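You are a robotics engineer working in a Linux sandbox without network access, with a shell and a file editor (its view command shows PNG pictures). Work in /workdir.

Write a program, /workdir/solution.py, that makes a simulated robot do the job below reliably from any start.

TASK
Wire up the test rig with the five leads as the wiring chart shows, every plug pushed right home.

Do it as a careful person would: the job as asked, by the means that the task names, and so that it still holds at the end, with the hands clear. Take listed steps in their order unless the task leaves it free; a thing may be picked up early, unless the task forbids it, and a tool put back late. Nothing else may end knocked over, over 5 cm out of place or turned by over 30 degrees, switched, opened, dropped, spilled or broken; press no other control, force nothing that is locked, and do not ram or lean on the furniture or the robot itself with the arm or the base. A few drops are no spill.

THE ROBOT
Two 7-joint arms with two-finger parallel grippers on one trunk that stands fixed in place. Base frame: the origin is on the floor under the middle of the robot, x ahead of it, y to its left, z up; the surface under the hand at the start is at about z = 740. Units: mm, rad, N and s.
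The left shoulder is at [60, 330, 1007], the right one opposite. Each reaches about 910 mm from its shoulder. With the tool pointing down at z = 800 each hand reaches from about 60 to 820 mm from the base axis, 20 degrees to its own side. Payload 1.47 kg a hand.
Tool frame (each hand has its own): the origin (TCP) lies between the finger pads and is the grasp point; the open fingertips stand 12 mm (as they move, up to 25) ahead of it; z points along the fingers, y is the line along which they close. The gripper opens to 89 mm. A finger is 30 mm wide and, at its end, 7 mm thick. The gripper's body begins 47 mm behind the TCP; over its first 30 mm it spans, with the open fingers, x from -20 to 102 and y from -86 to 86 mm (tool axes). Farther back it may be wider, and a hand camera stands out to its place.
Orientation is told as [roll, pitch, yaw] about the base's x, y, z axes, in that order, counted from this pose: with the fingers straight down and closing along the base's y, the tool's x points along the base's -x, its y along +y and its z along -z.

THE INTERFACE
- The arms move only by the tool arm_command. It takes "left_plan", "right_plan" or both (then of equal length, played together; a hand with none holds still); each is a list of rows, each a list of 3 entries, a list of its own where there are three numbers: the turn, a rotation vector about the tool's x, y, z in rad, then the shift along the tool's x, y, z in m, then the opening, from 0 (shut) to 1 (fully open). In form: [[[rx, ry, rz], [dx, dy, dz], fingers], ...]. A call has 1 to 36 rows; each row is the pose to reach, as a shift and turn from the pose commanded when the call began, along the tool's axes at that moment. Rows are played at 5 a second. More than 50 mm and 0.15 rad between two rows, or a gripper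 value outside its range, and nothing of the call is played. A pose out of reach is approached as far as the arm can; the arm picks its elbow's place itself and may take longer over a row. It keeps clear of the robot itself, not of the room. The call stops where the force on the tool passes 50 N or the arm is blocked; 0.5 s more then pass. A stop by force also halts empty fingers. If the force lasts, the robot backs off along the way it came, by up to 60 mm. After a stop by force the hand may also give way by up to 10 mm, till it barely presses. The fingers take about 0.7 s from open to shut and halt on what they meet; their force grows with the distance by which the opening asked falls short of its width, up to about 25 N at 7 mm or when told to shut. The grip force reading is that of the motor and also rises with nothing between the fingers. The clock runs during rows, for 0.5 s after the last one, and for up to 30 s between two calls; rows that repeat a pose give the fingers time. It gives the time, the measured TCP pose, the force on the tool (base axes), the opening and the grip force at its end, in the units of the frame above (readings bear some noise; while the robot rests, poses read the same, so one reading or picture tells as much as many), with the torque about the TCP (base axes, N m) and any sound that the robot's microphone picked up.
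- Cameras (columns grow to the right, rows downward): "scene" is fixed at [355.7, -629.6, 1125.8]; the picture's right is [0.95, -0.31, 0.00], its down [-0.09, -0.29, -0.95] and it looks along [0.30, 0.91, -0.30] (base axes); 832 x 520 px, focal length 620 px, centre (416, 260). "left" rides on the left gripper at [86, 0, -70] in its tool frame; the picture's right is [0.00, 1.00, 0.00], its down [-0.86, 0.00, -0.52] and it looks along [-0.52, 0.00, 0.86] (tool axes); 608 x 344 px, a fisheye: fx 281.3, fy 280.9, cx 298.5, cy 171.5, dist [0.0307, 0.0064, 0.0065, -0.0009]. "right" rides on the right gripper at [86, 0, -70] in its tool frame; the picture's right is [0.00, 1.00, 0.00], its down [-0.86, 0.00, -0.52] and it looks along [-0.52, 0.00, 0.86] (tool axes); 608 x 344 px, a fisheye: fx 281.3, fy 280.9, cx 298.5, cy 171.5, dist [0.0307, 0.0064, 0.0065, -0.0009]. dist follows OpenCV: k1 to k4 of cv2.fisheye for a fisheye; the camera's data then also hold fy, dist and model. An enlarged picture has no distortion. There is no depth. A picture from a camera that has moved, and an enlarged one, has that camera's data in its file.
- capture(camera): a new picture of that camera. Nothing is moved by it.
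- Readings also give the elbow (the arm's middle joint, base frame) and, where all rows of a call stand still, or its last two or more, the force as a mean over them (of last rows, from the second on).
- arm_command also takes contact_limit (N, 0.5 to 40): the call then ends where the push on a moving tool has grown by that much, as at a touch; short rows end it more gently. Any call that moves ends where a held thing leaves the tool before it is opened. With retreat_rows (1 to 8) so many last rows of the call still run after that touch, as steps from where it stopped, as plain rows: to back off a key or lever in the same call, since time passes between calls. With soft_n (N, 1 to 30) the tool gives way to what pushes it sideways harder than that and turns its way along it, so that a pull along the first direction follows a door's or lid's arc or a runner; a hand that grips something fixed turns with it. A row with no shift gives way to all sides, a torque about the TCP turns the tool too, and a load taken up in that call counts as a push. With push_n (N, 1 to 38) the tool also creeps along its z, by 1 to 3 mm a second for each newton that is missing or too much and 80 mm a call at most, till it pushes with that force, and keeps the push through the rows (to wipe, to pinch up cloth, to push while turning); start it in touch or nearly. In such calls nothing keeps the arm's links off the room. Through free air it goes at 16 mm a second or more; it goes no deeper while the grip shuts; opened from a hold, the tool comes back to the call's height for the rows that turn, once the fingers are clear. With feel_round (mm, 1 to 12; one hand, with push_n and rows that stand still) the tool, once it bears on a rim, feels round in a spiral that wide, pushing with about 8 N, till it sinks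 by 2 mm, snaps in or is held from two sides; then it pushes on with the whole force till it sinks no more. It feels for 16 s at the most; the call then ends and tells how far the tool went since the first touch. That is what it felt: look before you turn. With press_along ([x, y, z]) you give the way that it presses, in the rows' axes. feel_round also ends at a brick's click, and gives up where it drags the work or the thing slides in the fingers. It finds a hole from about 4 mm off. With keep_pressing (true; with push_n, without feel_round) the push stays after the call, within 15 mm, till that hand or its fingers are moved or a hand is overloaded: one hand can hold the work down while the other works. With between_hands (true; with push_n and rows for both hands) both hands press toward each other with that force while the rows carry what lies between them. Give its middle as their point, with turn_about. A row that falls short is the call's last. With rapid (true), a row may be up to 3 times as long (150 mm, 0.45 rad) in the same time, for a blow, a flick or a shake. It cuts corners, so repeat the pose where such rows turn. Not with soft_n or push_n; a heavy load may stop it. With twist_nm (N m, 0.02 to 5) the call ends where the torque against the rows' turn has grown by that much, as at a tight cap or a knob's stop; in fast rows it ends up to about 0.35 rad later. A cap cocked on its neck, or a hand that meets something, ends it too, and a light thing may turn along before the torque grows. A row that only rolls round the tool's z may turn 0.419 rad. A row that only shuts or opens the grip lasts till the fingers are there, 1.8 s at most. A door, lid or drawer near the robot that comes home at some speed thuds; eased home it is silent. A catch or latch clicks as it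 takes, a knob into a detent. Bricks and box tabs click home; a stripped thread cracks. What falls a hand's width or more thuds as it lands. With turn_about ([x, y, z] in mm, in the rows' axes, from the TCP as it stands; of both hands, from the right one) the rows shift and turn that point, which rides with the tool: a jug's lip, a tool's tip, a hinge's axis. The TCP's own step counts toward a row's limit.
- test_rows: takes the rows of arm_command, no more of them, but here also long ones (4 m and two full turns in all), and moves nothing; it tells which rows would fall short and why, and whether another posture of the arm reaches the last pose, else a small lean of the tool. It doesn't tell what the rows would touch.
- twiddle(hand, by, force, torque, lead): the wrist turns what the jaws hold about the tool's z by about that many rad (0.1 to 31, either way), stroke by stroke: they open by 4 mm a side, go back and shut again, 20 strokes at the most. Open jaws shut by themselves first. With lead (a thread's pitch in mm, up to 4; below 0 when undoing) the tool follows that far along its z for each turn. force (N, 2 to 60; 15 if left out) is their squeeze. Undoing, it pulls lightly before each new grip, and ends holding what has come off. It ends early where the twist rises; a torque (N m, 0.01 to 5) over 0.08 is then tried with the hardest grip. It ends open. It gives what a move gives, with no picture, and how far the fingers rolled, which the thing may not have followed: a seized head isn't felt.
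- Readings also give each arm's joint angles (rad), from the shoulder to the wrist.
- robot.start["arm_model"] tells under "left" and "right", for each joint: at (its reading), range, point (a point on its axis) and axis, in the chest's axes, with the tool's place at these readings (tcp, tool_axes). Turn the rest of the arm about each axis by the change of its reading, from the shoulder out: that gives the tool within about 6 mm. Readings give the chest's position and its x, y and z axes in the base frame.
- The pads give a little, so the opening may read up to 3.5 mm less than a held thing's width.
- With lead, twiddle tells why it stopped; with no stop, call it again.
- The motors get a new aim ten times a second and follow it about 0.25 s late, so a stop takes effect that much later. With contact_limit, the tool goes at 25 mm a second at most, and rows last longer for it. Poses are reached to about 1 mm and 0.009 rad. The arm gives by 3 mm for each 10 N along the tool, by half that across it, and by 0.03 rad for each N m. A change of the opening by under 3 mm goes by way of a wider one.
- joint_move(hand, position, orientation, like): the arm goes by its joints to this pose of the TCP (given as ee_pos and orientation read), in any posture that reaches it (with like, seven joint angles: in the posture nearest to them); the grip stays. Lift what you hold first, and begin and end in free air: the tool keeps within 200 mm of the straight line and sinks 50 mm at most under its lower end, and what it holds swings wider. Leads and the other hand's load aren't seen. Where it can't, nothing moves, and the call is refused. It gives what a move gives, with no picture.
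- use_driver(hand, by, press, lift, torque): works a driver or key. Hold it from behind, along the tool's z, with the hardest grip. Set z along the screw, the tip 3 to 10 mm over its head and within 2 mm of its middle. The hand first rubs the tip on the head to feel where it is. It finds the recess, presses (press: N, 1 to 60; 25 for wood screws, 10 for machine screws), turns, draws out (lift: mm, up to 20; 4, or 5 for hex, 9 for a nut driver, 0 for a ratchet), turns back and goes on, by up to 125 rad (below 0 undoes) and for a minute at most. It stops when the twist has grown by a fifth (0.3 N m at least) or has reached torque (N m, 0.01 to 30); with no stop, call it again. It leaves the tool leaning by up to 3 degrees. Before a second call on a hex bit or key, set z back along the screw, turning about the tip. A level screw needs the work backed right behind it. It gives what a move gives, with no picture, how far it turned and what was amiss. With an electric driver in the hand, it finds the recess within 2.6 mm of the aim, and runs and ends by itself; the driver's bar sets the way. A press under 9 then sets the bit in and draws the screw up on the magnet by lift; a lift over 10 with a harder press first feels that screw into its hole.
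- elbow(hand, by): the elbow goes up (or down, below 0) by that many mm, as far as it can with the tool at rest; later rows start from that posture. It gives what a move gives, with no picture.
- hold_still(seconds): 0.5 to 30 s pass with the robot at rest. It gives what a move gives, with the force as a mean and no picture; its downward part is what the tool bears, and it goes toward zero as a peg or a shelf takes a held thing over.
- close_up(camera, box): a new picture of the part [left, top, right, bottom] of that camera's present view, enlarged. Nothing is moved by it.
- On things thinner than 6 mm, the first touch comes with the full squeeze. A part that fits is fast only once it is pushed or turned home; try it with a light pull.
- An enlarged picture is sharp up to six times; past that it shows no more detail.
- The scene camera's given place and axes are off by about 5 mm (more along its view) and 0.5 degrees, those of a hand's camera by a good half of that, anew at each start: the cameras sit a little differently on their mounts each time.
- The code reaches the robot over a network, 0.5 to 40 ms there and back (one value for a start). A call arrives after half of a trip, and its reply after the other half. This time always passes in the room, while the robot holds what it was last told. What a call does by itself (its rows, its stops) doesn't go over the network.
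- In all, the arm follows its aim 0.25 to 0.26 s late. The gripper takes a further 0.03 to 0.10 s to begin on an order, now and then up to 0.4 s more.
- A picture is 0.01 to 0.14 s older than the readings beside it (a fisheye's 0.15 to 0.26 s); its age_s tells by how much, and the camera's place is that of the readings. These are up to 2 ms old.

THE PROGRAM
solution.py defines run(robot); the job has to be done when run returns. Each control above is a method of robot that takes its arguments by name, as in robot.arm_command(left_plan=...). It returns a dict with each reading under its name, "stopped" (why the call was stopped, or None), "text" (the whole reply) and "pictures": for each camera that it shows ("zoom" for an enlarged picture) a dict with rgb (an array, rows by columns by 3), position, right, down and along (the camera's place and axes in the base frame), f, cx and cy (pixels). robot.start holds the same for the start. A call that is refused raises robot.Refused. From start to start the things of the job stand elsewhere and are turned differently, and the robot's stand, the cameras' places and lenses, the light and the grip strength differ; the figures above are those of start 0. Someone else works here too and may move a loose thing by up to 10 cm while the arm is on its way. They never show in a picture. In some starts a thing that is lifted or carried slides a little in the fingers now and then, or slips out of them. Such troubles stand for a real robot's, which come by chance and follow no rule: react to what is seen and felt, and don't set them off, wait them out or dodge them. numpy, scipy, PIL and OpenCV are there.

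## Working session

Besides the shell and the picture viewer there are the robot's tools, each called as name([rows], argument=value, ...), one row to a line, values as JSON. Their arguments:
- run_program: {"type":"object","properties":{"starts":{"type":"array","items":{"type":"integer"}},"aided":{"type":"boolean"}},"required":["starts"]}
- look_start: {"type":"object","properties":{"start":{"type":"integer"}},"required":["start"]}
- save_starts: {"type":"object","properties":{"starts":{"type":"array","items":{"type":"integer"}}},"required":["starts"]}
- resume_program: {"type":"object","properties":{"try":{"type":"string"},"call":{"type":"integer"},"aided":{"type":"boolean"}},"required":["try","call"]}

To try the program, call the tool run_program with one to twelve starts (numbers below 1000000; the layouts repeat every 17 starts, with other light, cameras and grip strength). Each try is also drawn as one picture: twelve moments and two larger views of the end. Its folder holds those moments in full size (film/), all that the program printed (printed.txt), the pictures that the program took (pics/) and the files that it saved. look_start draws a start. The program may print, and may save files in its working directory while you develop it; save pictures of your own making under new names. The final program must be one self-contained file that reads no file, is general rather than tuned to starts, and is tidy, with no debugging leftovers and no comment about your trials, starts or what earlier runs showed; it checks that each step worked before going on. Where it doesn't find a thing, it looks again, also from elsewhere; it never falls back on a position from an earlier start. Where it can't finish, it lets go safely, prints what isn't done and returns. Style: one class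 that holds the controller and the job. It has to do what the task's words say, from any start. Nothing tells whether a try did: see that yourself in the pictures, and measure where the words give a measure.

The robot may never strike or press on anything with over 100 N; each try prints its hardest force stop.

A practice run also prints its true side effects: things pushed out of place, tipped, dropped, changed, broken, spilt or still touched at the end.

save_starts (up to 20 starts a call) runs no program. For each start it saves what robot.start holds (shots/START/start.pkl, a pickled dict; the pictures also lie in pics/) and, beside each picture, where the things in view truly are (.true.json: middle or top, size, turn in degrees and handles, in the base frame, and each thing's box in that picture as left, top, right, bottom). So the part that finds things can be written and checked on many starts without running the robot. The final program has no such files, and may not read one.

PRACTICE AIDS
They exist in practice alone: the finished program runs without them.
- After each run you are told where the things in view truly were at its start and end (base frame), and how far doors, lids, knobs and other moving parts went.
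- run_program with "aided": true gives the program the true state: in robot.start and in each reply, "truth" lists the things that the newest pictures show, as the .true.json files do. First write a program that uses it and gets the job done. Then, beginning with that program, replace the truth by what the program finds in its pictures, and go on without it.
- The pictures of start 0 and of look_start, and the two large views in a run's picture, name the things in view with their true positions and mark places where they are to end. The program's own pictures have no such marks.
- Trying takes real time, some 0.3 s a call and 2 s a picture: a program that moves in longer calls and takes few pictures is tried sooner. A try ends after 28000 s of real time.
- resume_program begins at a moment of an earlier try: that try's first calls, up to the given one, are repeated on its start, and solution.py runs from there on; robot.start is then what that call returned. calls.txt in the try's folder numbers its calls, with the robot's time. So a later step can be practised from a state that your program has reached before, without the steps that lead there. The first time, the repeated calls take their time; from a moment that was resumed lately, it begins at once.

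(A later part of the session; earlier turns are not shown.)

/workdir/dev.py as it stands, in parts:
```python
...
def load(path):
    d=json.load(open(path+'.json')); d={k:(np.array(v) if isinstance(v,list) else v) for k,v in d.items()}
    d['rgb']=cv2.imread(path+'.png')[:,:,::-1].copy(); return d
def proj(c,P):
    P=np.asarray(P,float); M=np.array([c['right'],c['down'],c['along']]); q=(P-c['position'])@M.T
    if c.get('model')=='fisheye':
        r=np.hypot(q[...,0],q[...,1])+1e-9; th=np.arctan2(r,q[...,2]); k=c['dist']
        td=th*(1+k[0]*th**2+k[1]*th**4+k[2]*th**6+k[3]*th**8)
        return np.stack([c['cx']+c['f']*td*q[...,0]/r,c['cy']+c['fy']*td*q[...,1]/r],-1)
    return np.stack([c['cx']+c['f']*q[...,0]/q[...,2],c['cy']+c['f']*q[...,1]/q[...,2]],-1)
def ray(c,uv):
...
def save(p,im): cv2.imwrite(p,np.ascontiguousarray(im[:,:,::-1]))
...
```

```bash
cd /workdir; cat > base.py <<'E'
import numpy as np, pickle
from scipy.spatial.transform import Rotation as Rot
from scipy.optimize import least_squares
np.set_printoptions(precision=2,suppress=True,linewidth=150)
R0=np.diag([-1.,1,-1])
def rot(rpy): return Rot.from_euler('xyz',rpy).as_matrix()@R0
class Arm:
    def __init__(s,m):
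        s.at=np.array(m['at']); s.P=np.array(m['point'])+[0,0,1007]; s.A=np.array(m['axis']); s.A/=np.linalg.norm(s.A,axis=1,keepdims=True)
        s.tcp=np.array(m['tcp'])+[0,0,1007]; s.R=np.array(m['tool_axes']).T; s.rng=np.array(m['range'])
    def fk(s,q):
        R=np.eye(3); t=np.zeros(3); pts=[];ax=[]
        for i in range(7):
            pts.append(R@s.P[i]+t); ax.append(R@s.A[i])
            Ri=Rot.from_rotvec(s.A[i]*(q[i]-s.at[i])).as_matrix()
            t=t+R@(s.P[i]-Ri@s.P[i]); R=R@Ri
        return R@s.tcp+t,R@s.R,np.array(pts),np.array(ax)
    def ik(s,p,R,q0,ey=None):
        def f(q):
            a,b,pts,ax=s.fk(q)
            r=[*(a-p),*(300*Rot.from_matrix(b@R.T).as_rotvec()),*(0.01*(q-q0))]
            if ey is not None: r.append(0.02*(pts[3,1]-ey))
            return r
        o=least_squares(f,q0,bounds=(s.rng[:,0],s.rng[:,1]))
        return o.x,np.linalg.norm(o.fun[:6])
class J:
    def __init__(s,robot):
        s.r=robot; s.last=robot.start; s.log=[]; s.cmd={}; s.g={'left':1.0,'right':1.0}
        s.arm={h:Arm(robot.start['arm_model'][h]) for h in ('left','right')} if 'arm_model' in robot.start else None
        for h in ('left','right'): s.cmd[h]=s.pose(h)
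    def pose(s,h): return np.array(s.last[h+'_ee_pos']),rot(s.last[h+'_orientation'])
    def rep(s,h,tag=''):
        l=s.last
        print(tag,'t',l['t'],h,l[h+'_ee_pos'],l[h+'_orientation'],'F',l[h+'_force'],'T',l[h+'_torque'],'o',l[h+'_opening'],l[h+'_gripper_force'],'q',l[h+'_joint angles'],'e',l[h+'_elbow'],l['stopped'])
        for x in l['text'].split('\n'):
            if not x.startswith(('t:','left_','right_','chest','left joints','right joints','stops so','hardest')): print('    >',x)
    def go(s,h,p,rpy=(0,0,0),g=None,step=40,hold=1,tag='',**kw):
        if g is None: g=s.g[h]
        s.g[h]=g
        p0,Ra=s.cmd[h]; Rb=rot(rpy)
        d=Ra.T@(np.array(p,float)-p0); rv=Rot.from_matrix(Ra.T@Rb).as_rotvec()
        n=int(max(1,np.ceil(np.linalg.norm(d)/step),np.ceil(np.linalg.norm(rv)/0.12)))
        rows=[[list(rv*k/n),list(d*k/n/1000),g] for k in range(1,n+1)]
        rows+=[rows[-1]]*hold
        s.last=s.r.arm_command(**{h+'_plan':rows},**kw)
        s.cmd[h]=(np.array(p,float),Rb) if not s.last['stopped'] else s.pose(h)
        s.rep(h,tag)
    def jm(s,h,p,rpy,q0,ey=None):
        q,e=s.arm[h].ik(np.array(p,float),rot(rpy),np.array(q0),ey)
        s.last=s.r.joint_move(hand=h,position=list(p),orientation=list(rpy),like=list(q))
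        print('want',q,e); s.rep(h,'jm'); s.cmd[h]=(np.array(p,float),rot(rpy))
    def shot(s,cam,box=None,tag=''):
        r=s.r.close_up(camera=cam,box=box) if box else s.r.capture(camera=cam)
        p=r['pictures']['zoom' if box else cam]
        s.log.append(dict(tag=tag,cam=cam,pic=p,read={k:v for k,v in s.last.items() if k not in('pictures','arm_model')},keys=list(r),truth=r.get('truth')))
        pickle.dump(s.log,open('log.pkl','wb'))
        return r
E
cat base.py > solution.py; cat >> solution.py <<'E'
def run(robot):
    j=J(robot)
    j.go('right',[420,-300,1000])
    j.jm('left',[500,330,1000],(0,-0.2,0),[-1.0,0.5,0.5,2,0,1.4,2.8],220)
    j.shot('left')
    for y in [440,350,260,170,80]:
        j.go('left',[660,y,871],(0,-0.3,0),g=0.6)
        j.shot('left',[188,50,408,270])
    for y in [120,210,300,390]:
        j.go('left',[600,y,840],(0,-0.4,0),g=0.6)
        j.shot('left',[188,30,408,250])
    for y,yaw in [(400,0.3),(300,-0.3),(200,0.3)]:
        j.go('left',[690,y,900],(0,-0.1,yaw),g=0.6)
        j.shot('left',[188,50,408,270])
    j.go('left',[560,200,900],(0,0,0),g=1.0)
    j.shot('scene',[250,0,570,300],'open')
    j.go('left',[560,200,900],(0,0,0),g=0.3,hold=4)
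    j.shot('scene',[250,0,570,300],'0.3')
    j.shot('left',[218,184,378,344],'0.3')
    j.go('left',[560,200,900],(0,0,-1.2),g=0.3,hold=4)
    j.shot('scene',[250,0,570,300],'0.3')
    j.shot('scene')
    j.go('left',[500,330,1000],(0,0,0),g=0.3)
    for y in [-90,-10,70]:
        j.go('right',[660,y,871],(0,-0.3,0),g=0.6)
        j.shot('right',[188,50,408,270])
    for y in [30,-50]:
        j.go('right',[600,y,840],(0,-0.4,0),g=0.6)
        j.shot('right',[188,30,408,250])
E
```

```text
(no output)
```

run_program(starts=[0], aided=true)

```text
start 0: the program ran to its end; ended at 48 s after 46 calls; force stops 0; side effects: none; picture: runs/004_start0/film.png
truly, at the start (base frame, mm): red power lead middle [555.0, 410.0, 743.0]; yellow power plug middle [639.0, 451.0, 746.0], turned -84.0 degrees; yellow power plug middle [646.0, 387.0, 746.0], turned -84.0 degrees; red power lead middle [528.0, 8.0, 743.0]; yellow power plug middle [594.0, 74.0, 746.0], turned -65.0 degrees; yellow power plug middle [621.0, 16.0, 746.0], turned -65.0 degrees; black motor lead middle [558.0, 320.0, 743.0]; orange motor plug middle [645.0, 349.0, 746.0], turned -92.0 degrees; orange motor plug middle [643.0, 285.0, 746.0], turned -92.0 degrees; blue signal lead middle [558.0, 205.0, 743.0]; white signal plug middle [648.0, 186.0, 746.0], turned -122.0 degrees; white signal plug middle [614.0, 132.0, 746.0], turned -122.0 degrees; blue signal lead middle [566.0, -148.0, 743.0]; white signal plug middle [640.0, -93.0, 746.0], turned -73.0 degrees; white signal plug middle [658.0, -154.0, 746.0], turned -73.0 degrees; flight controller middle [518.0, -260.0, 744.0], turned 0.0 degrees
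truly, at the end (base frame, mm): red power lead middle [555.0, 410.0, 743.0]; yellow power plug middle [639.0, 451.0, 746.0], turned -84.0 degrees; yellow power plug middle [646.0, 387.0, 746.0], turned -84.0 degrees; red power lead middle [528.0, 8.0, 743.0]; yellow power plug middle [594.0, 74.0, 746.0], turned -65.0 degrees; yellow power plug middle [621.0, 16.0, 746.0], turned -65.0 degrees; black motor lead middle [558.0, 320.0, 743.0]; orange motor plug middle [645.0, 349.0, 746.0], turned -92.0 degrees; orange motor plug middle [643.0, 285.0, 746.0], turned -92.0 degrees; blue signal lead middle [558.0, 205.0, 743.0]; white signal plug middle [648.0, 186.0, 746.0], turned -122.0 degrees; white signal plug middle [614.0, 132.0, 746.0], turned -122.0 degrees; blue signal lead middle [566.0, -148.0, 743.0]; white signal plug middle [640.0, -93.0, 746.0], turned -73.0 degrees; white signal plug middle [658.0, -154.0, 746.0], turned -73.0 degrees; propeller duct middle [630.0, -253.0, 753.0], turned -90.0 degrees
240.6] None
 t 24.1 left [600.8, 389.7, 839.8] [-0.002, -0.398, 0.0] F [0.1, -0.6, 0.4] T [0.01, -0.03, -0.03] o 52.8 0.0 q [0.984, 0.557, -1.107, 2.196, 1.157, 0.518, 2.196] e [195.7, 210.4, 1243.0] None
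 t 25.6 left [689.9, 399.9, 900.8] [-0.002, -0.103, 0.301] F [-0.2, -0.2, -0.1] T [-0.02, -0.01, 0.01] o 52.8 0.1 q [0.654, 0.869, -1.124, 1.477, 0.826, 1.201, 2.889] e [278.9, 222.8, 1180.4] None
 t 28.4 left [689.9, 301.0, 899.6] [0.0, -0.101, -0.302] F [0.3, 0.1, 0.1] T [-0.01, -0.01, 0.04] o 52.8 0.0 q [0.761, 0.799, -1.03, 1.497, 0.773, 1.169, 2.454] e [254.6, 205.6, 1191.7] None
 t 30.6 left [690.2, 197.1, 897.7] [0.004, -0.1, 0.291] F [-0.1, -0.3, -0.5] T [0.02, -0.01, -0.01] o 52.8 0.0 q [1.002, 1.466, -1.798, 1.356, 1.52, 1.714, 3.06] e [257.6, 113.0, 1048.1] None
 t 32.1 left [560.6, 200.3, 900.8] [0.002, -0.005, 0.0] F [0.2, 1.1, 0.4] T [-0.03, -0.02, -0.03] o 88.9 0.1 q [1.347, 1.482, -1.864, 1.852, 1.401, 1.82, 2.602] e [172.2, 58.2, 1049.4] None
 t 34.1 left [560.7, 200.5, 900.8] [0.002, -0.004, 0.0] F [0.0, -0.2, 0.1] T [0.05, 0.01, -0.03] o 26.9 0.2 q [1.346, 1.482, -1.864, 1.85, 1.4, 1.822, 2.602] e [175.0, 59.9, 1047.3] None
 t 37.5 left [559.7, 200.2, 900.0] [0.002, 0.0, -1.197] F [-0.6, -0.5, -0.9] T [0.0, 0.0, 0.01] o 26.9 0.1 q [1.367, 1.417, -1.82, 1.855, 1.349, 1.761, 1.414] e [168.7, 59.7, 1065.0] None
 t 40.3 left [501.0, 330.6, 1001.4] [0.003, 0.0, 0.0] F [-0.2, 0.5, 0.0] T [0.01, -0.01, 0.02] o 26.9 0.0 q [1.21, 1.374, -2.091, 1.953, 1.164, 1.958, 2.264] e [203.7, 81.8, 1091.4] None
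 t 42.9 right [660.8, -91.6, 872.0] [0.0, -0.3, -0.001] F [-0.3, -0.5, -0.7] T [0.01, -0.01, -0.02] o 52.9 0.1 q [0.44, 0.508, -0.042, 1.724, -0.164, 0.639, -2.616] e [232.1, -250.3, 1236.1] None
 t 44.2 right [660.5, -10.3, 871.3] [0.0, -0.3, -0.001] F [-0.2, -0.2, 0.2] T [0.0, -0.02, 0.0] o 52.9 0.2 q [0.545, 0.63, -0.024, 1.524, -0.202, 0.737, -2.482] e [245.9, -218.6, 1212.4] None
 t 45.5 right [660.8, 70.5, 871.3] [0.0, -0.302, -0.002] F [0.1, 0.0, -0.3] T [-0.01, 0.02, 0.0] o 52.9 0.1 q [0.66, 0.803, -0.044, 1.227, -0.19, 0.874, -2.402] e [253.4, -177.9, 1175.7] None
 t 46.7 right [601.6, 31.0, 839.6] [0.002, -0.401, 0.0] F [0.2, 0.6, -0.5] T [-0.04, 0.01, 0.0] o 52.9 0.1 q [0.745, 0.564, -0.131, 1.766, -0.346, 0.515, -2.22] e [211.5, -199.4, 1227.7] None
 t 47.9 right [599.3, -49.0, 839.1] [0.0, -0.401, 0.0] F [-1.0, -0.1, -0.6] T [0.01, 0.0, 0.04] o 52.9 0.0 q [0.632, 0.435, -0.133, 1.984, -0.367, 0.4, -2.306] e [201.1, -234.0, 1250.8] None
```

```bash
cd /workdir/runs/004_start0; ls; head -16 printed.txt | cut -c1-260; cd /workdir; python3 - <<'E'
from dev import *
L=pickle.load(open('runs/004_start0/log.pkl','rb'))
print(L[1]['keys'])
ims=[]
for e in L:
    if e['cam']!='scene':
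        c=e['pic'];h=e['cam'];d=e['read'];R=rot(d[h+'_orientation'])
        M=np.array([c['right'],c['down'],c['along']])
        print(h,d[h+'_ee_pos'],np.round(R.T@(c['position']-d[h+'_ee_pos']),1),np.round(R.T@c['along'],4),np.round(R.T@c['right'],4),c['f'],c['cx'],c['cy'])
ims=[cv2.resize(e['pic']['rgb'],(456,456),interpolation=cv2.INTER_AREA) for e in L[1:13]]
save('tmp/a.png',np.vstack([np.hstack(ims[i*4:i*4+4]) for i in range(3)]))
ims=[e['pic']['rgb'] for e in L if e['cam']=='scene']
print([i.shape for i in ims])
ims=[cv2.copyMakeBorder(i,0,520-i.shape[0],0,832-i.shape[1],0) for i in ims]
save('tmp/b.png',np.vstack([np.hstack(ims[:2]),np.hstack(ims[2:])]))
E
```

```text
calls.txt
film
film.png
log.pkl
pics
printed.txt
solution.py
 t 2.3 right [419.3, -299.8, 997.1] [0.0, 0.0, 0.0] F [-0.6, 0.3, 1.5] T [0.0, 0.0, -0.04] o 88.9 0.1 q [0.272, -0.394, -0.164, 2.335, -0.068, 1.196, -2.997] e [0.9, -356.2, 1298.8] None
want [-1.05 -0.46  0.92  2.26  0.47  1.02  2.78] 3.597602529656362e-07
jm t 9.3 left [500.0, 330.4, 999.9] [-0.004, -0.199, -0.002] F [0.5, 0.3, 0.1] T [0.01, 0.01, 0.0] o 88.7 0.1 q [-1.014, -0.445, 0.894, 2.258, 0.445, 1.009, 2.794] e [44.6, 226.1, 1286.6] None
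 t 11.8 left [658.9, 438.9, 870.9] [-0.002, -0.295, -0.002] F [-0.1, 0.2, 1.3] T [0.0, 0.0, 0.0] o 52.8 0.2 q [-0.508, 0.41, 0.339, 1.918, -0.133, 0.55, 3.028] e [210.5, 391.4, 1256.8] None
 t 13.3 left [660.7, 349.3, 873.0] [0.002, -0.3, -0.002] F [-0.3, 0.9, 1.2] T [-0.02, 0.01, -0.03] o 52.8 0.0 q [0.035, 0.36, -0.072, 1.962, 0.063, 0.524, 3.063] e [212.2, 329.3, 1266.1] None
 t 14.8 left [659.1, 258.9, 871.6] [0.002, -0.298, 0.0] F [0.5, -0.4, 0.5] T [-0.04, 0.02, -0.01] o 52.8 0.1 q [0.623, 0.424, -0.529, 1.941, 0.307, 0.55, 3.065] e [207.9, 257.1, 1253.3] None
 t 16.9 left [660.3, 170.7, 869.2] [0.002, -0.298, 0.0] F [-0.4, -0.1, 0.3] T [-0.01, -0.04, 0.04] o 52.8 0.1 q [1.014, 0.604, -0.834, 1.834, 0.569, 0.651, 3.061] e [197.7, 182.3, 1227.3] None
 t 18.2 left [659.5, 81.0, 870.7] [0.002, -0.298, -0.002] F [0.0, -0.1, -0.1] T [0.01, -0.01, 0.01] o 52.8 0.1 q [1.271, 0.894, -1.112, 1.651, 0.885, 0.867, 3.063] e [176.1, 111.5, 1172.2] None
 t 20.1 left [600.2, 120.1, 840.5] [0.0, -0.395, -0.003] F [-0.4, 0.3, -0.1] T [-0.02, 0.01, 0.01] o 52.8 0.0 q [1.482, 0.761, -1.134, 2.053, 1.0, 0.546, 2.906] e [126.9, 114.9, 1202.4] None
 t 21.4 left [601.4, 212.1, 840.6] [0.0, -0.398, 0.0] F [0.0, -0.1, -0.4] T [-0.01, 0.01, 0.0] o 52.8 0.1 q [1.372, 0.66, -1.145, 2.162, 1.066, 0.492, 2.658] e [144.9, 146.3, 1224.6] None
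 t 22.8 left [601.1, 300.5, 840.1] [0.0, -0.398, 0.0] F [0.1, -0.8, -0.6] T [-0.04, -0.03, 0.03] o 52.8 0.0 q [1.199, 0.576, -1.126, 2.213, 1.105, 0.471, 2.426] e [169.6, 181.3, 1240.6] None
 t 24.1 left [600.8, 389.7, 839.8] [-0.002, -0.398, 0.0] F [0.1, -0.6, 0.4] T [0.01, -0.03, -0.03] o 52.8 0.0 q [0.984, 0.557, -1.107, 2.196, 1.157, 0.518, 2.196] e [195.7, 210.4, 1243.0] None
 t 25.6 left [689.9, 399.9, 900.8] [-0.002, -0.103, 0.301] F [-0.2, -0.2, -0.1] T [-0.02, -0.01, 0.01] o 52.8 0.1 q [0.654, 0.869, -1.124, 1.477, 0.826, 1.201, 2.889] e [278.9, 222.8, 1180.4] None
 t 28.4 left [689.9, 301.0, 899.6] [0.0, -0.101, -0.302] F [0.3, 0.1, 0.1] T [-0.01, -0.01, 0.04] o 52.8 0.0 q [0.761, 0.799, -1.03, 1.497, 0.773, 1.169, 2.454] e [254.6, 205.6, 1191.7] None
 t 30.6 left [690.2, 197.1, 897.7] [0.004, -0.1, 0.291] F [-0.1, -0.3, -0.5] T [0.02, -0.01, -0.01] o 52.8 0.0 q [1.002, 1.466, -1.798, 1.356, 1.52, 1.714, 3.06] e [257.6, 113.0, 1048.1] None
 t 32.1 left [560.6, 200.3, 900.8] [0.002, -0.005, 0.0] F [0.2, 1.1, 0.4] T [-0.03, -0.02, -0.03] o 88.9 0.1 q [1.347, 1.482, -1.864, 1.852, 1.401, 1.82, 2.602] e [172.2, 58.2, 1049.4] None
['stopped', 'text', '2.48 times; it has an f, cx and cy of its own', 'truth', 'pictures']
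left [500.0, 330.4, 999.9] [ 86.3   1.2 -69.7] [-0.5182  0.0013  0.8552] [ 1.0e-04  1.0e+00 -1.4e-03] 281.3 298.5 171.5
left [658.9, 438.9, 870.9] [ 86.4   1.  -69.9] [-0.5185  0.0013  0.855 ] [ 3.0e-04  1.0e+00 -1.3e-03] 697.2 305.4 338.5
left [660.7, 349.3, 873.0] [ 86.5   0.8 -70.1] [-0.5174  0.0014  0.8556] [ 2.0e-04  1.0e+00 -1.4e-03] 697.2 305.4 338.5
left [659.1, 258.9, 871.6] [ 86.6   1.1 -69.7] [-5.190e-01  1.000e-04  8.549e-01] [-1.e-03  1.e+00 -6.e-04] 697.2 305.4 338.5
left [660.3, 170.7, 869.2] [ 86.6   1.3 -69.6] [-5.188e-01  1.000e-04  8.549e-01] [-1.2e-03  1.0e+00 -9.0e-04] 697.2 305.4 338.5
left [659.5, 81.0, 870.7] [ 86.3   1.1 -69.6] [-5.190e-01  5.000e-04  8.548e-01] [-6.e-04  1.e+00 -1.e-03] 697.2 305.4 338.5
left [600.2, 120.1, 840.5] [ 86.3   1.1 -69.9] [-5.179e-01  6.000e-04  8.555e-01] [-9.0e-04  1.0e+00 -1.3e-03] 681.1 305.3 397.2
left [601.4, 212.1, 840.6] [ 86.5   1.4 -69.9] [-0.5171  0.      0.8559] [-2.e-04  1.e+00 -1.e-04] 681.1 305.3 397.2
left [601.1, 300.5, 840.1] [ 86.6   1.  -69.9] [-5.175e-01 -5.000e-04  8.557e-01] [-4.e-04  1.e+00  4.e-04] 681.1 305.3 397.2
left [600.8, 389.7, 839.8] [ 86.3   1.  -69.9] [-5.173e-01  7.000e-04  8.558e-01] [-6.0e-04  1.0e+00 -1.2e-03] 681.1 305.3 397.2
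left [689.9, 399.9, 900.8] [ 85.8   0.9 -69.8] [-5.176e-01  1.000e-04  8.556e-01] [-7.e-04  1.e+00 -4.e-04] 697.2 305.4 338.5
left [689.9, 301.0, 899.6] [ 86.8   1.1 -69.8] [-5.174e-01  8.000e-04  8.557e-01] [-2.0e-04  1.0e+00 -1.1e-03] 697.2 305.4 338.5
left [690.2, 197.1, 897.7] [ 85.9   1.3 -69.6] [-0.5181 -0.0012  0.8554] [-4.0e-04  1.0e+00  1.1e-03] 697.2 305.4 338.5
left [560.7, 200.5, 900.8] [ 86.3   1.  -69.6] [-5.178e-01 -3.000e-04  8.556e-01] [-9.e-04  1.e+00 -1.e-04] 908.5 305.8 -40.8
right [660.8, -91.6, 872.0] [ 86.4  -0.4 -68.8] [-5.186e-01  3.000e-04  8.550e-01] [-7.e-04  1.e+00 -8.e-04] 697.2 305.4 338.5
right [660.5, -10.3, 871.3] [ 86.6  -0.4 -69. ] [-0.5187  0.      0.8549] [-8.e-04  1.e+00 -6.e-04] 697.2 305.4 338.5
right [660.8, 70.5, 871.3] [ 86.6  -0.4 -69. ] [-0.5175  0.0013  0.8557] [ 6.0e-04  1.0e+00 -1.2e-03] 697.2 305.4 338.5
right [601.6, 31.0, 839.6] [ 86.6  -0.4 -69.1] [-0.5184 -0.0014  0.8551] [-1.4e-03  1.0e+00  8.0e-04] 681.1 305.3 397.2
right [599.3, -49.0, 839.1] [ 86.6  -0.3 -69.1] [-5.177e-01  3.000e-04  8.556e-01] [-0.001  1.    -0.001] 681.1 305.3 397.2
[(520, 832, 3), (520, 832, 3), (520, 832, 3), (520, 832, 3)]
```

View /workdir/tmp/a.png

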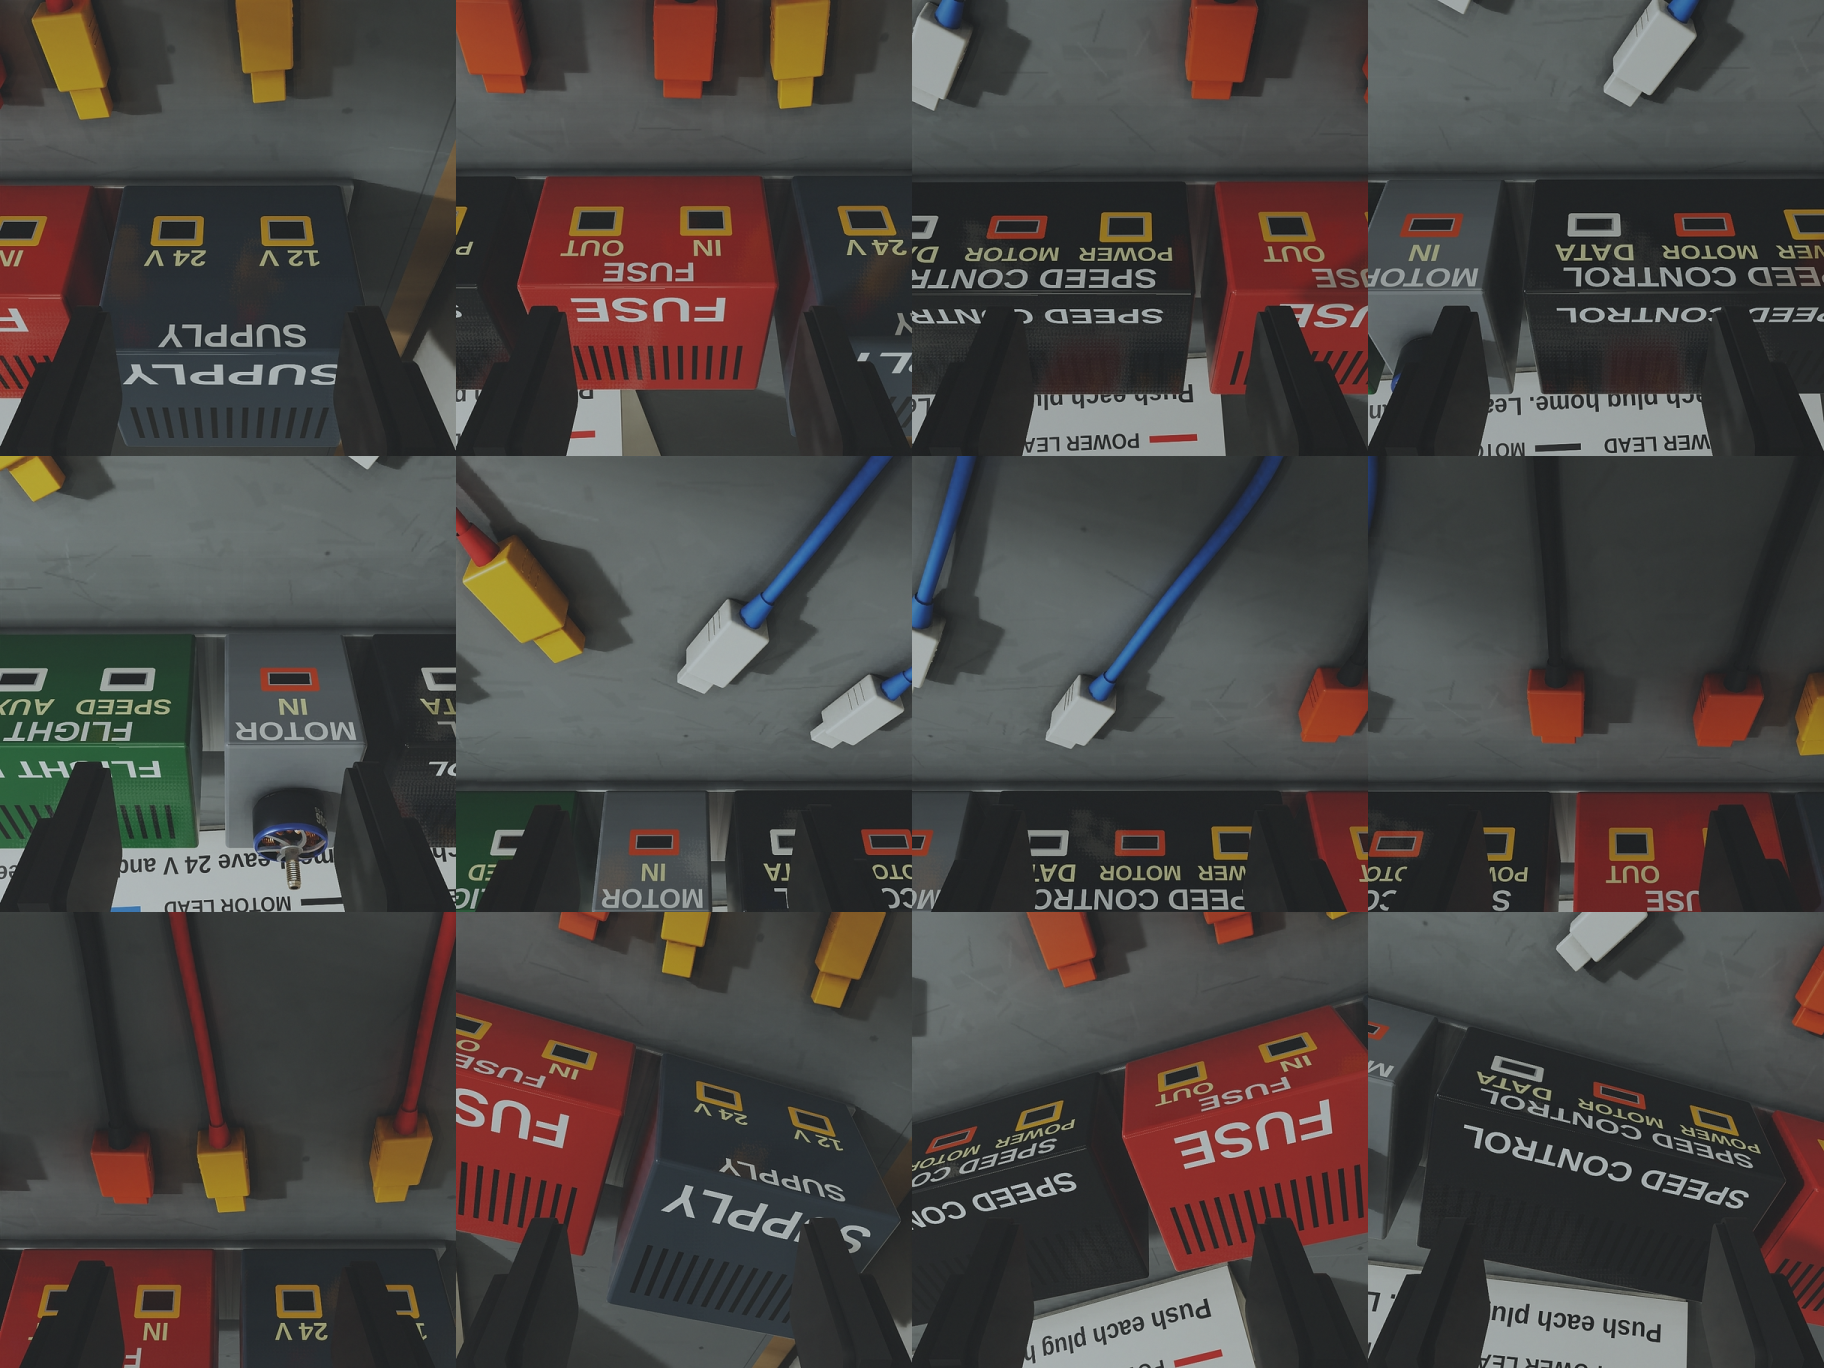

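View /workdir/tmp/b.png

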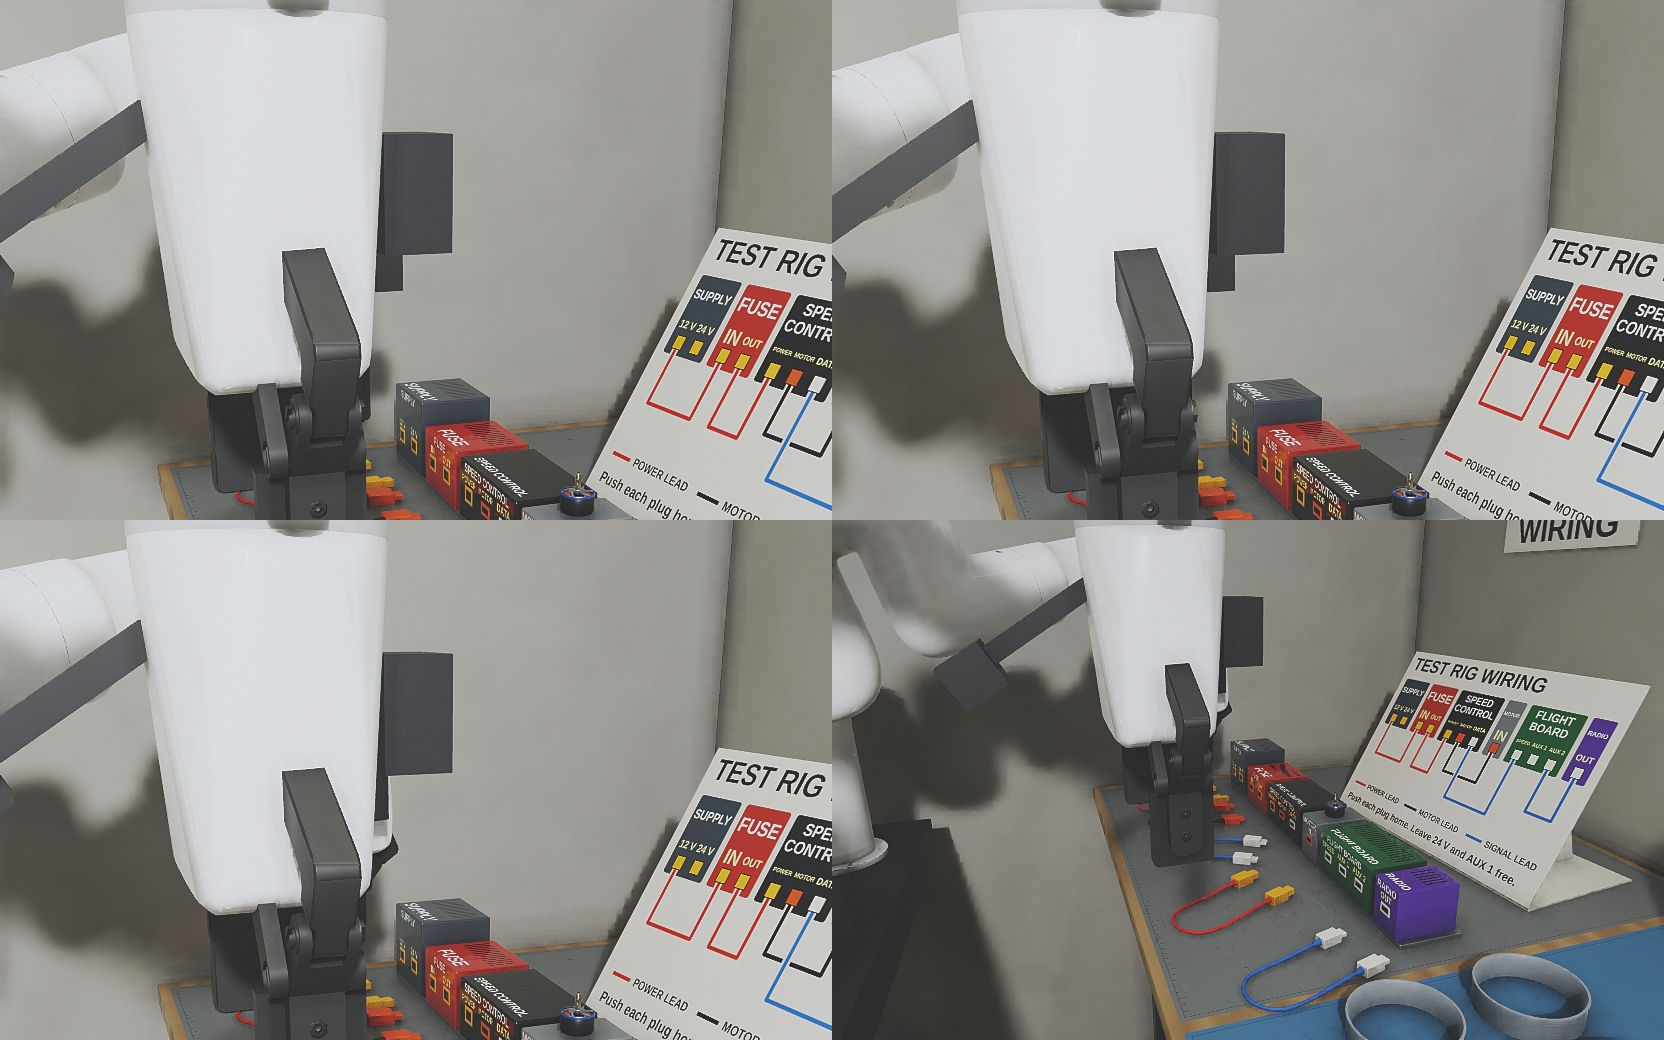

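```bash
cd /workdir; python3 - <<'E'
from dev import *
L=pickle.load(open('runs/004_start0/log.pkl','rb'))
def tri(obs):
    A=np.zeros((3,3));b=np.zeros(3)
    for c,uv in obs:
        r=ray(c,np.array(uv)*608/456); M=np.eye(3)-np.outer(r,r); A+=M;b+=M@c['position']
    return np.linalg.solve(A,b)
P=lambda i:L[i]['pic']
print('24V',tri([(P(1),(177,230)),(P(2),(866-456,220)),(P(9),(301,1301-912))]))
print('OUT',tri([(P(2),(597-456,220)),(P(3),(1284-912,226)),(P(8),(1631-1368,844-456))]))
print('MIN',tri([(P(4),(1431-1368,225)),(P(5),(289,679-456)),(P(6),(654-456,842-456))]))
def face(c,x,yr,zr,s):
    zs=np.arange(zr[1],zr[0],-s); ys=np.arange(yr[1],yr[0],-s)
    Z,Y=np.meshgrid(zs,ys,indexing='ij')
    uv=proj(c,np.stack([np.full_like(Z,x),Y,Z],-1)).astype(np.float32)
    return cv2.remap(c['rgb'],uv[...,0],uv[...,1],cv2.INTER_CUBIC)
save('tmp/a.png',np.vstack([cv2.resize(P(3)['rgb'][240:360,:],None,fx=3,fy=3,interpolation=cv2.INTER_CUBIC),cv2.resize(P(6)['rgb'][450:570,:],None,fx=3,fy=3,interpolation=cv2.INTER_CUBIC),cv2.resize(P(5)['rgb'][240:360,:],None,fx=3,fy=3,interpolation=cv2.INTER_CUBIC)]))
E
```

```text
24V [698.81016524 420.6823126  771.64220331]
OUT [700.37776533 316.22414875 769.90809505]
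MIN [701.90558694 106.86504309 767.10578157]
```

View /workdir/tmp/a.png

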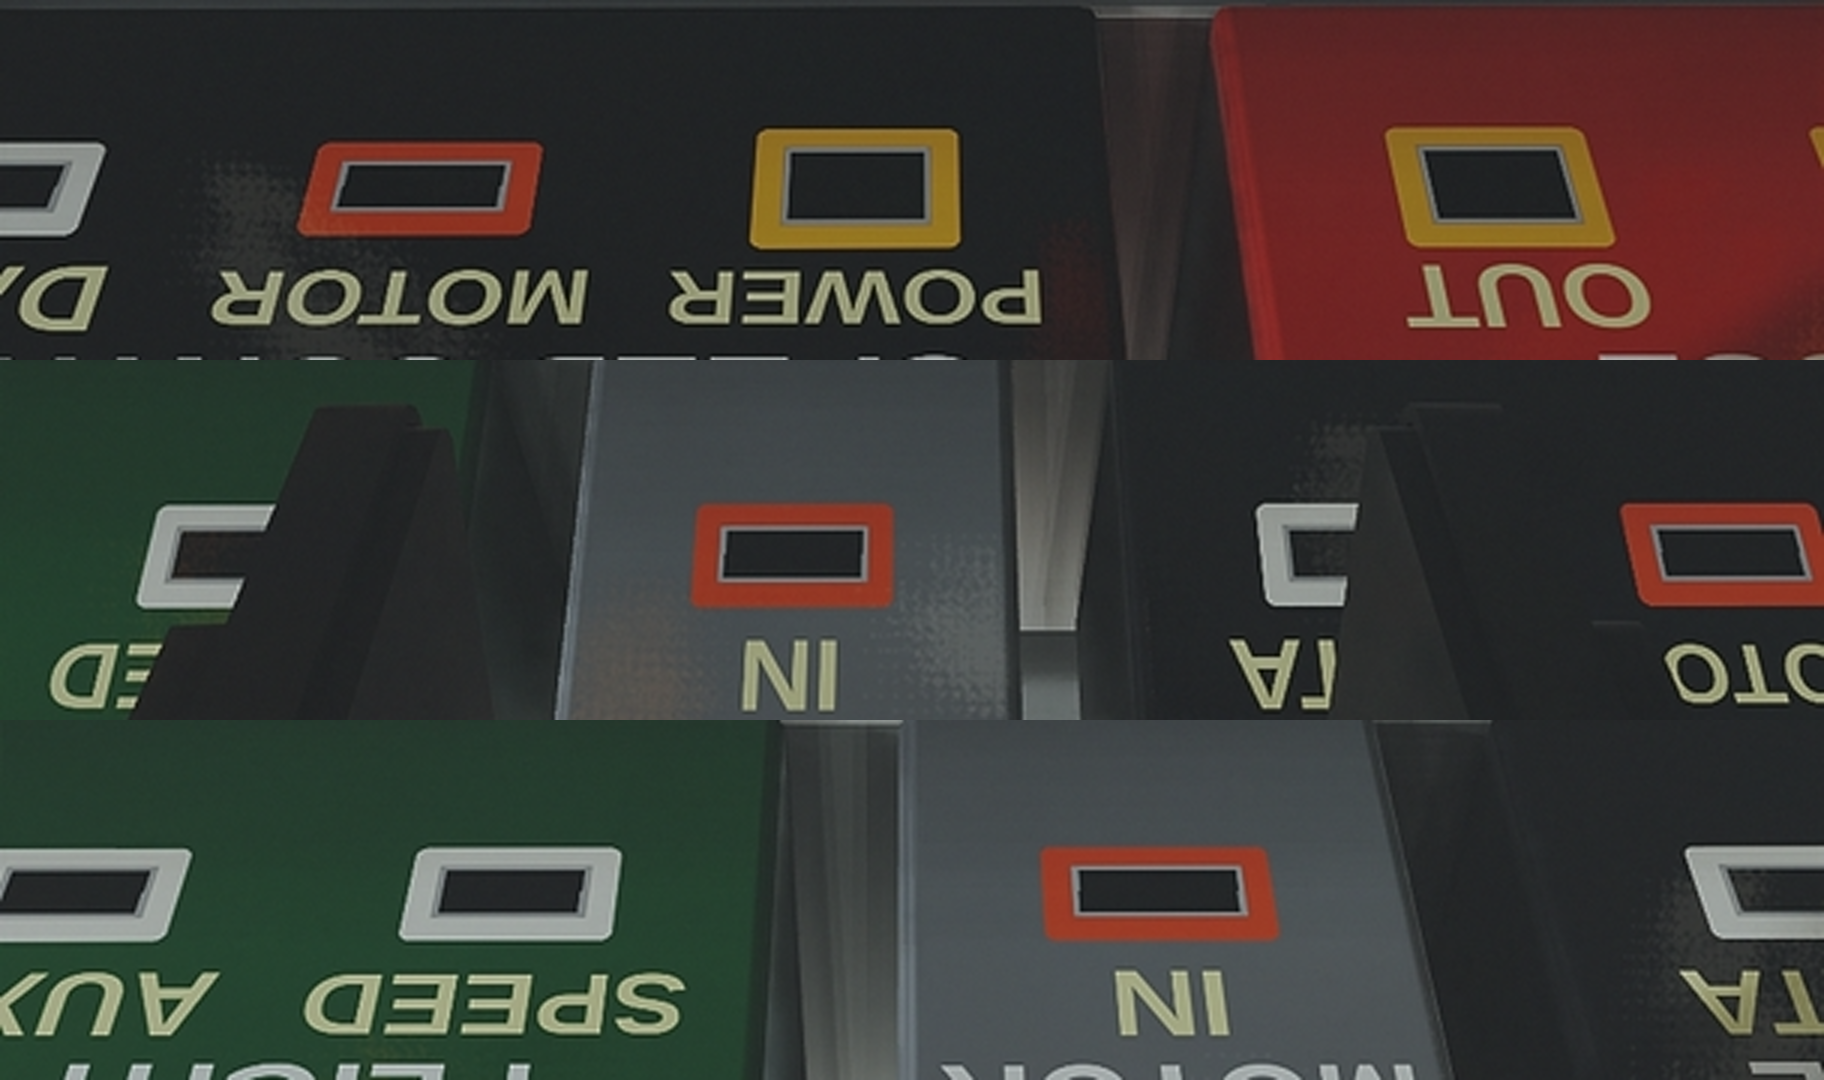

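```bash
cd /workdir; cat >> dev.py <<'E'
def face(c,x,yr,zr,s):
    zs=np.arange(zr[1],zr[0],-s); ys=np.arange(yr[1],yr[0],-s)
    Z,Y=np.meshgrid(zs,ys,indexing='ij')
    uv=proj(c,np.stack([np.full_like(Z,x),Y,Z],-1)).astype(np.float32)
    return cv2.remap(c['rgb'],uv[...,0],uv[...,1],cv2.INTER_CUBIC)
E
python3 - <<'E'
from dev import *
L=pickle.load(open('runs/004_start0/log.pkl','rb'))
ims=[]
for e in L:
    if e['cam']!='scene' and e['tag']=='' and 'dist' not in e['pic']:
        im=face(e['pic'],701,(-140,500),(750,790),1/2.8)
        ims.append(im[::1])
m=np.vstack(ims[:5]+ims[9:])
for y in range(-100,500,50):
    cv2.line(m,(int((500-y)*2.8),0),(int((500-y)*2.8),m.shape[0]),(255,255,0),1); cv2.putText(m,str(y),(int((500-y)*2.8),20),0,0.6,(255,255,255),1)
save('tmp/a.png',m)
E
```

```text
(no output)
```

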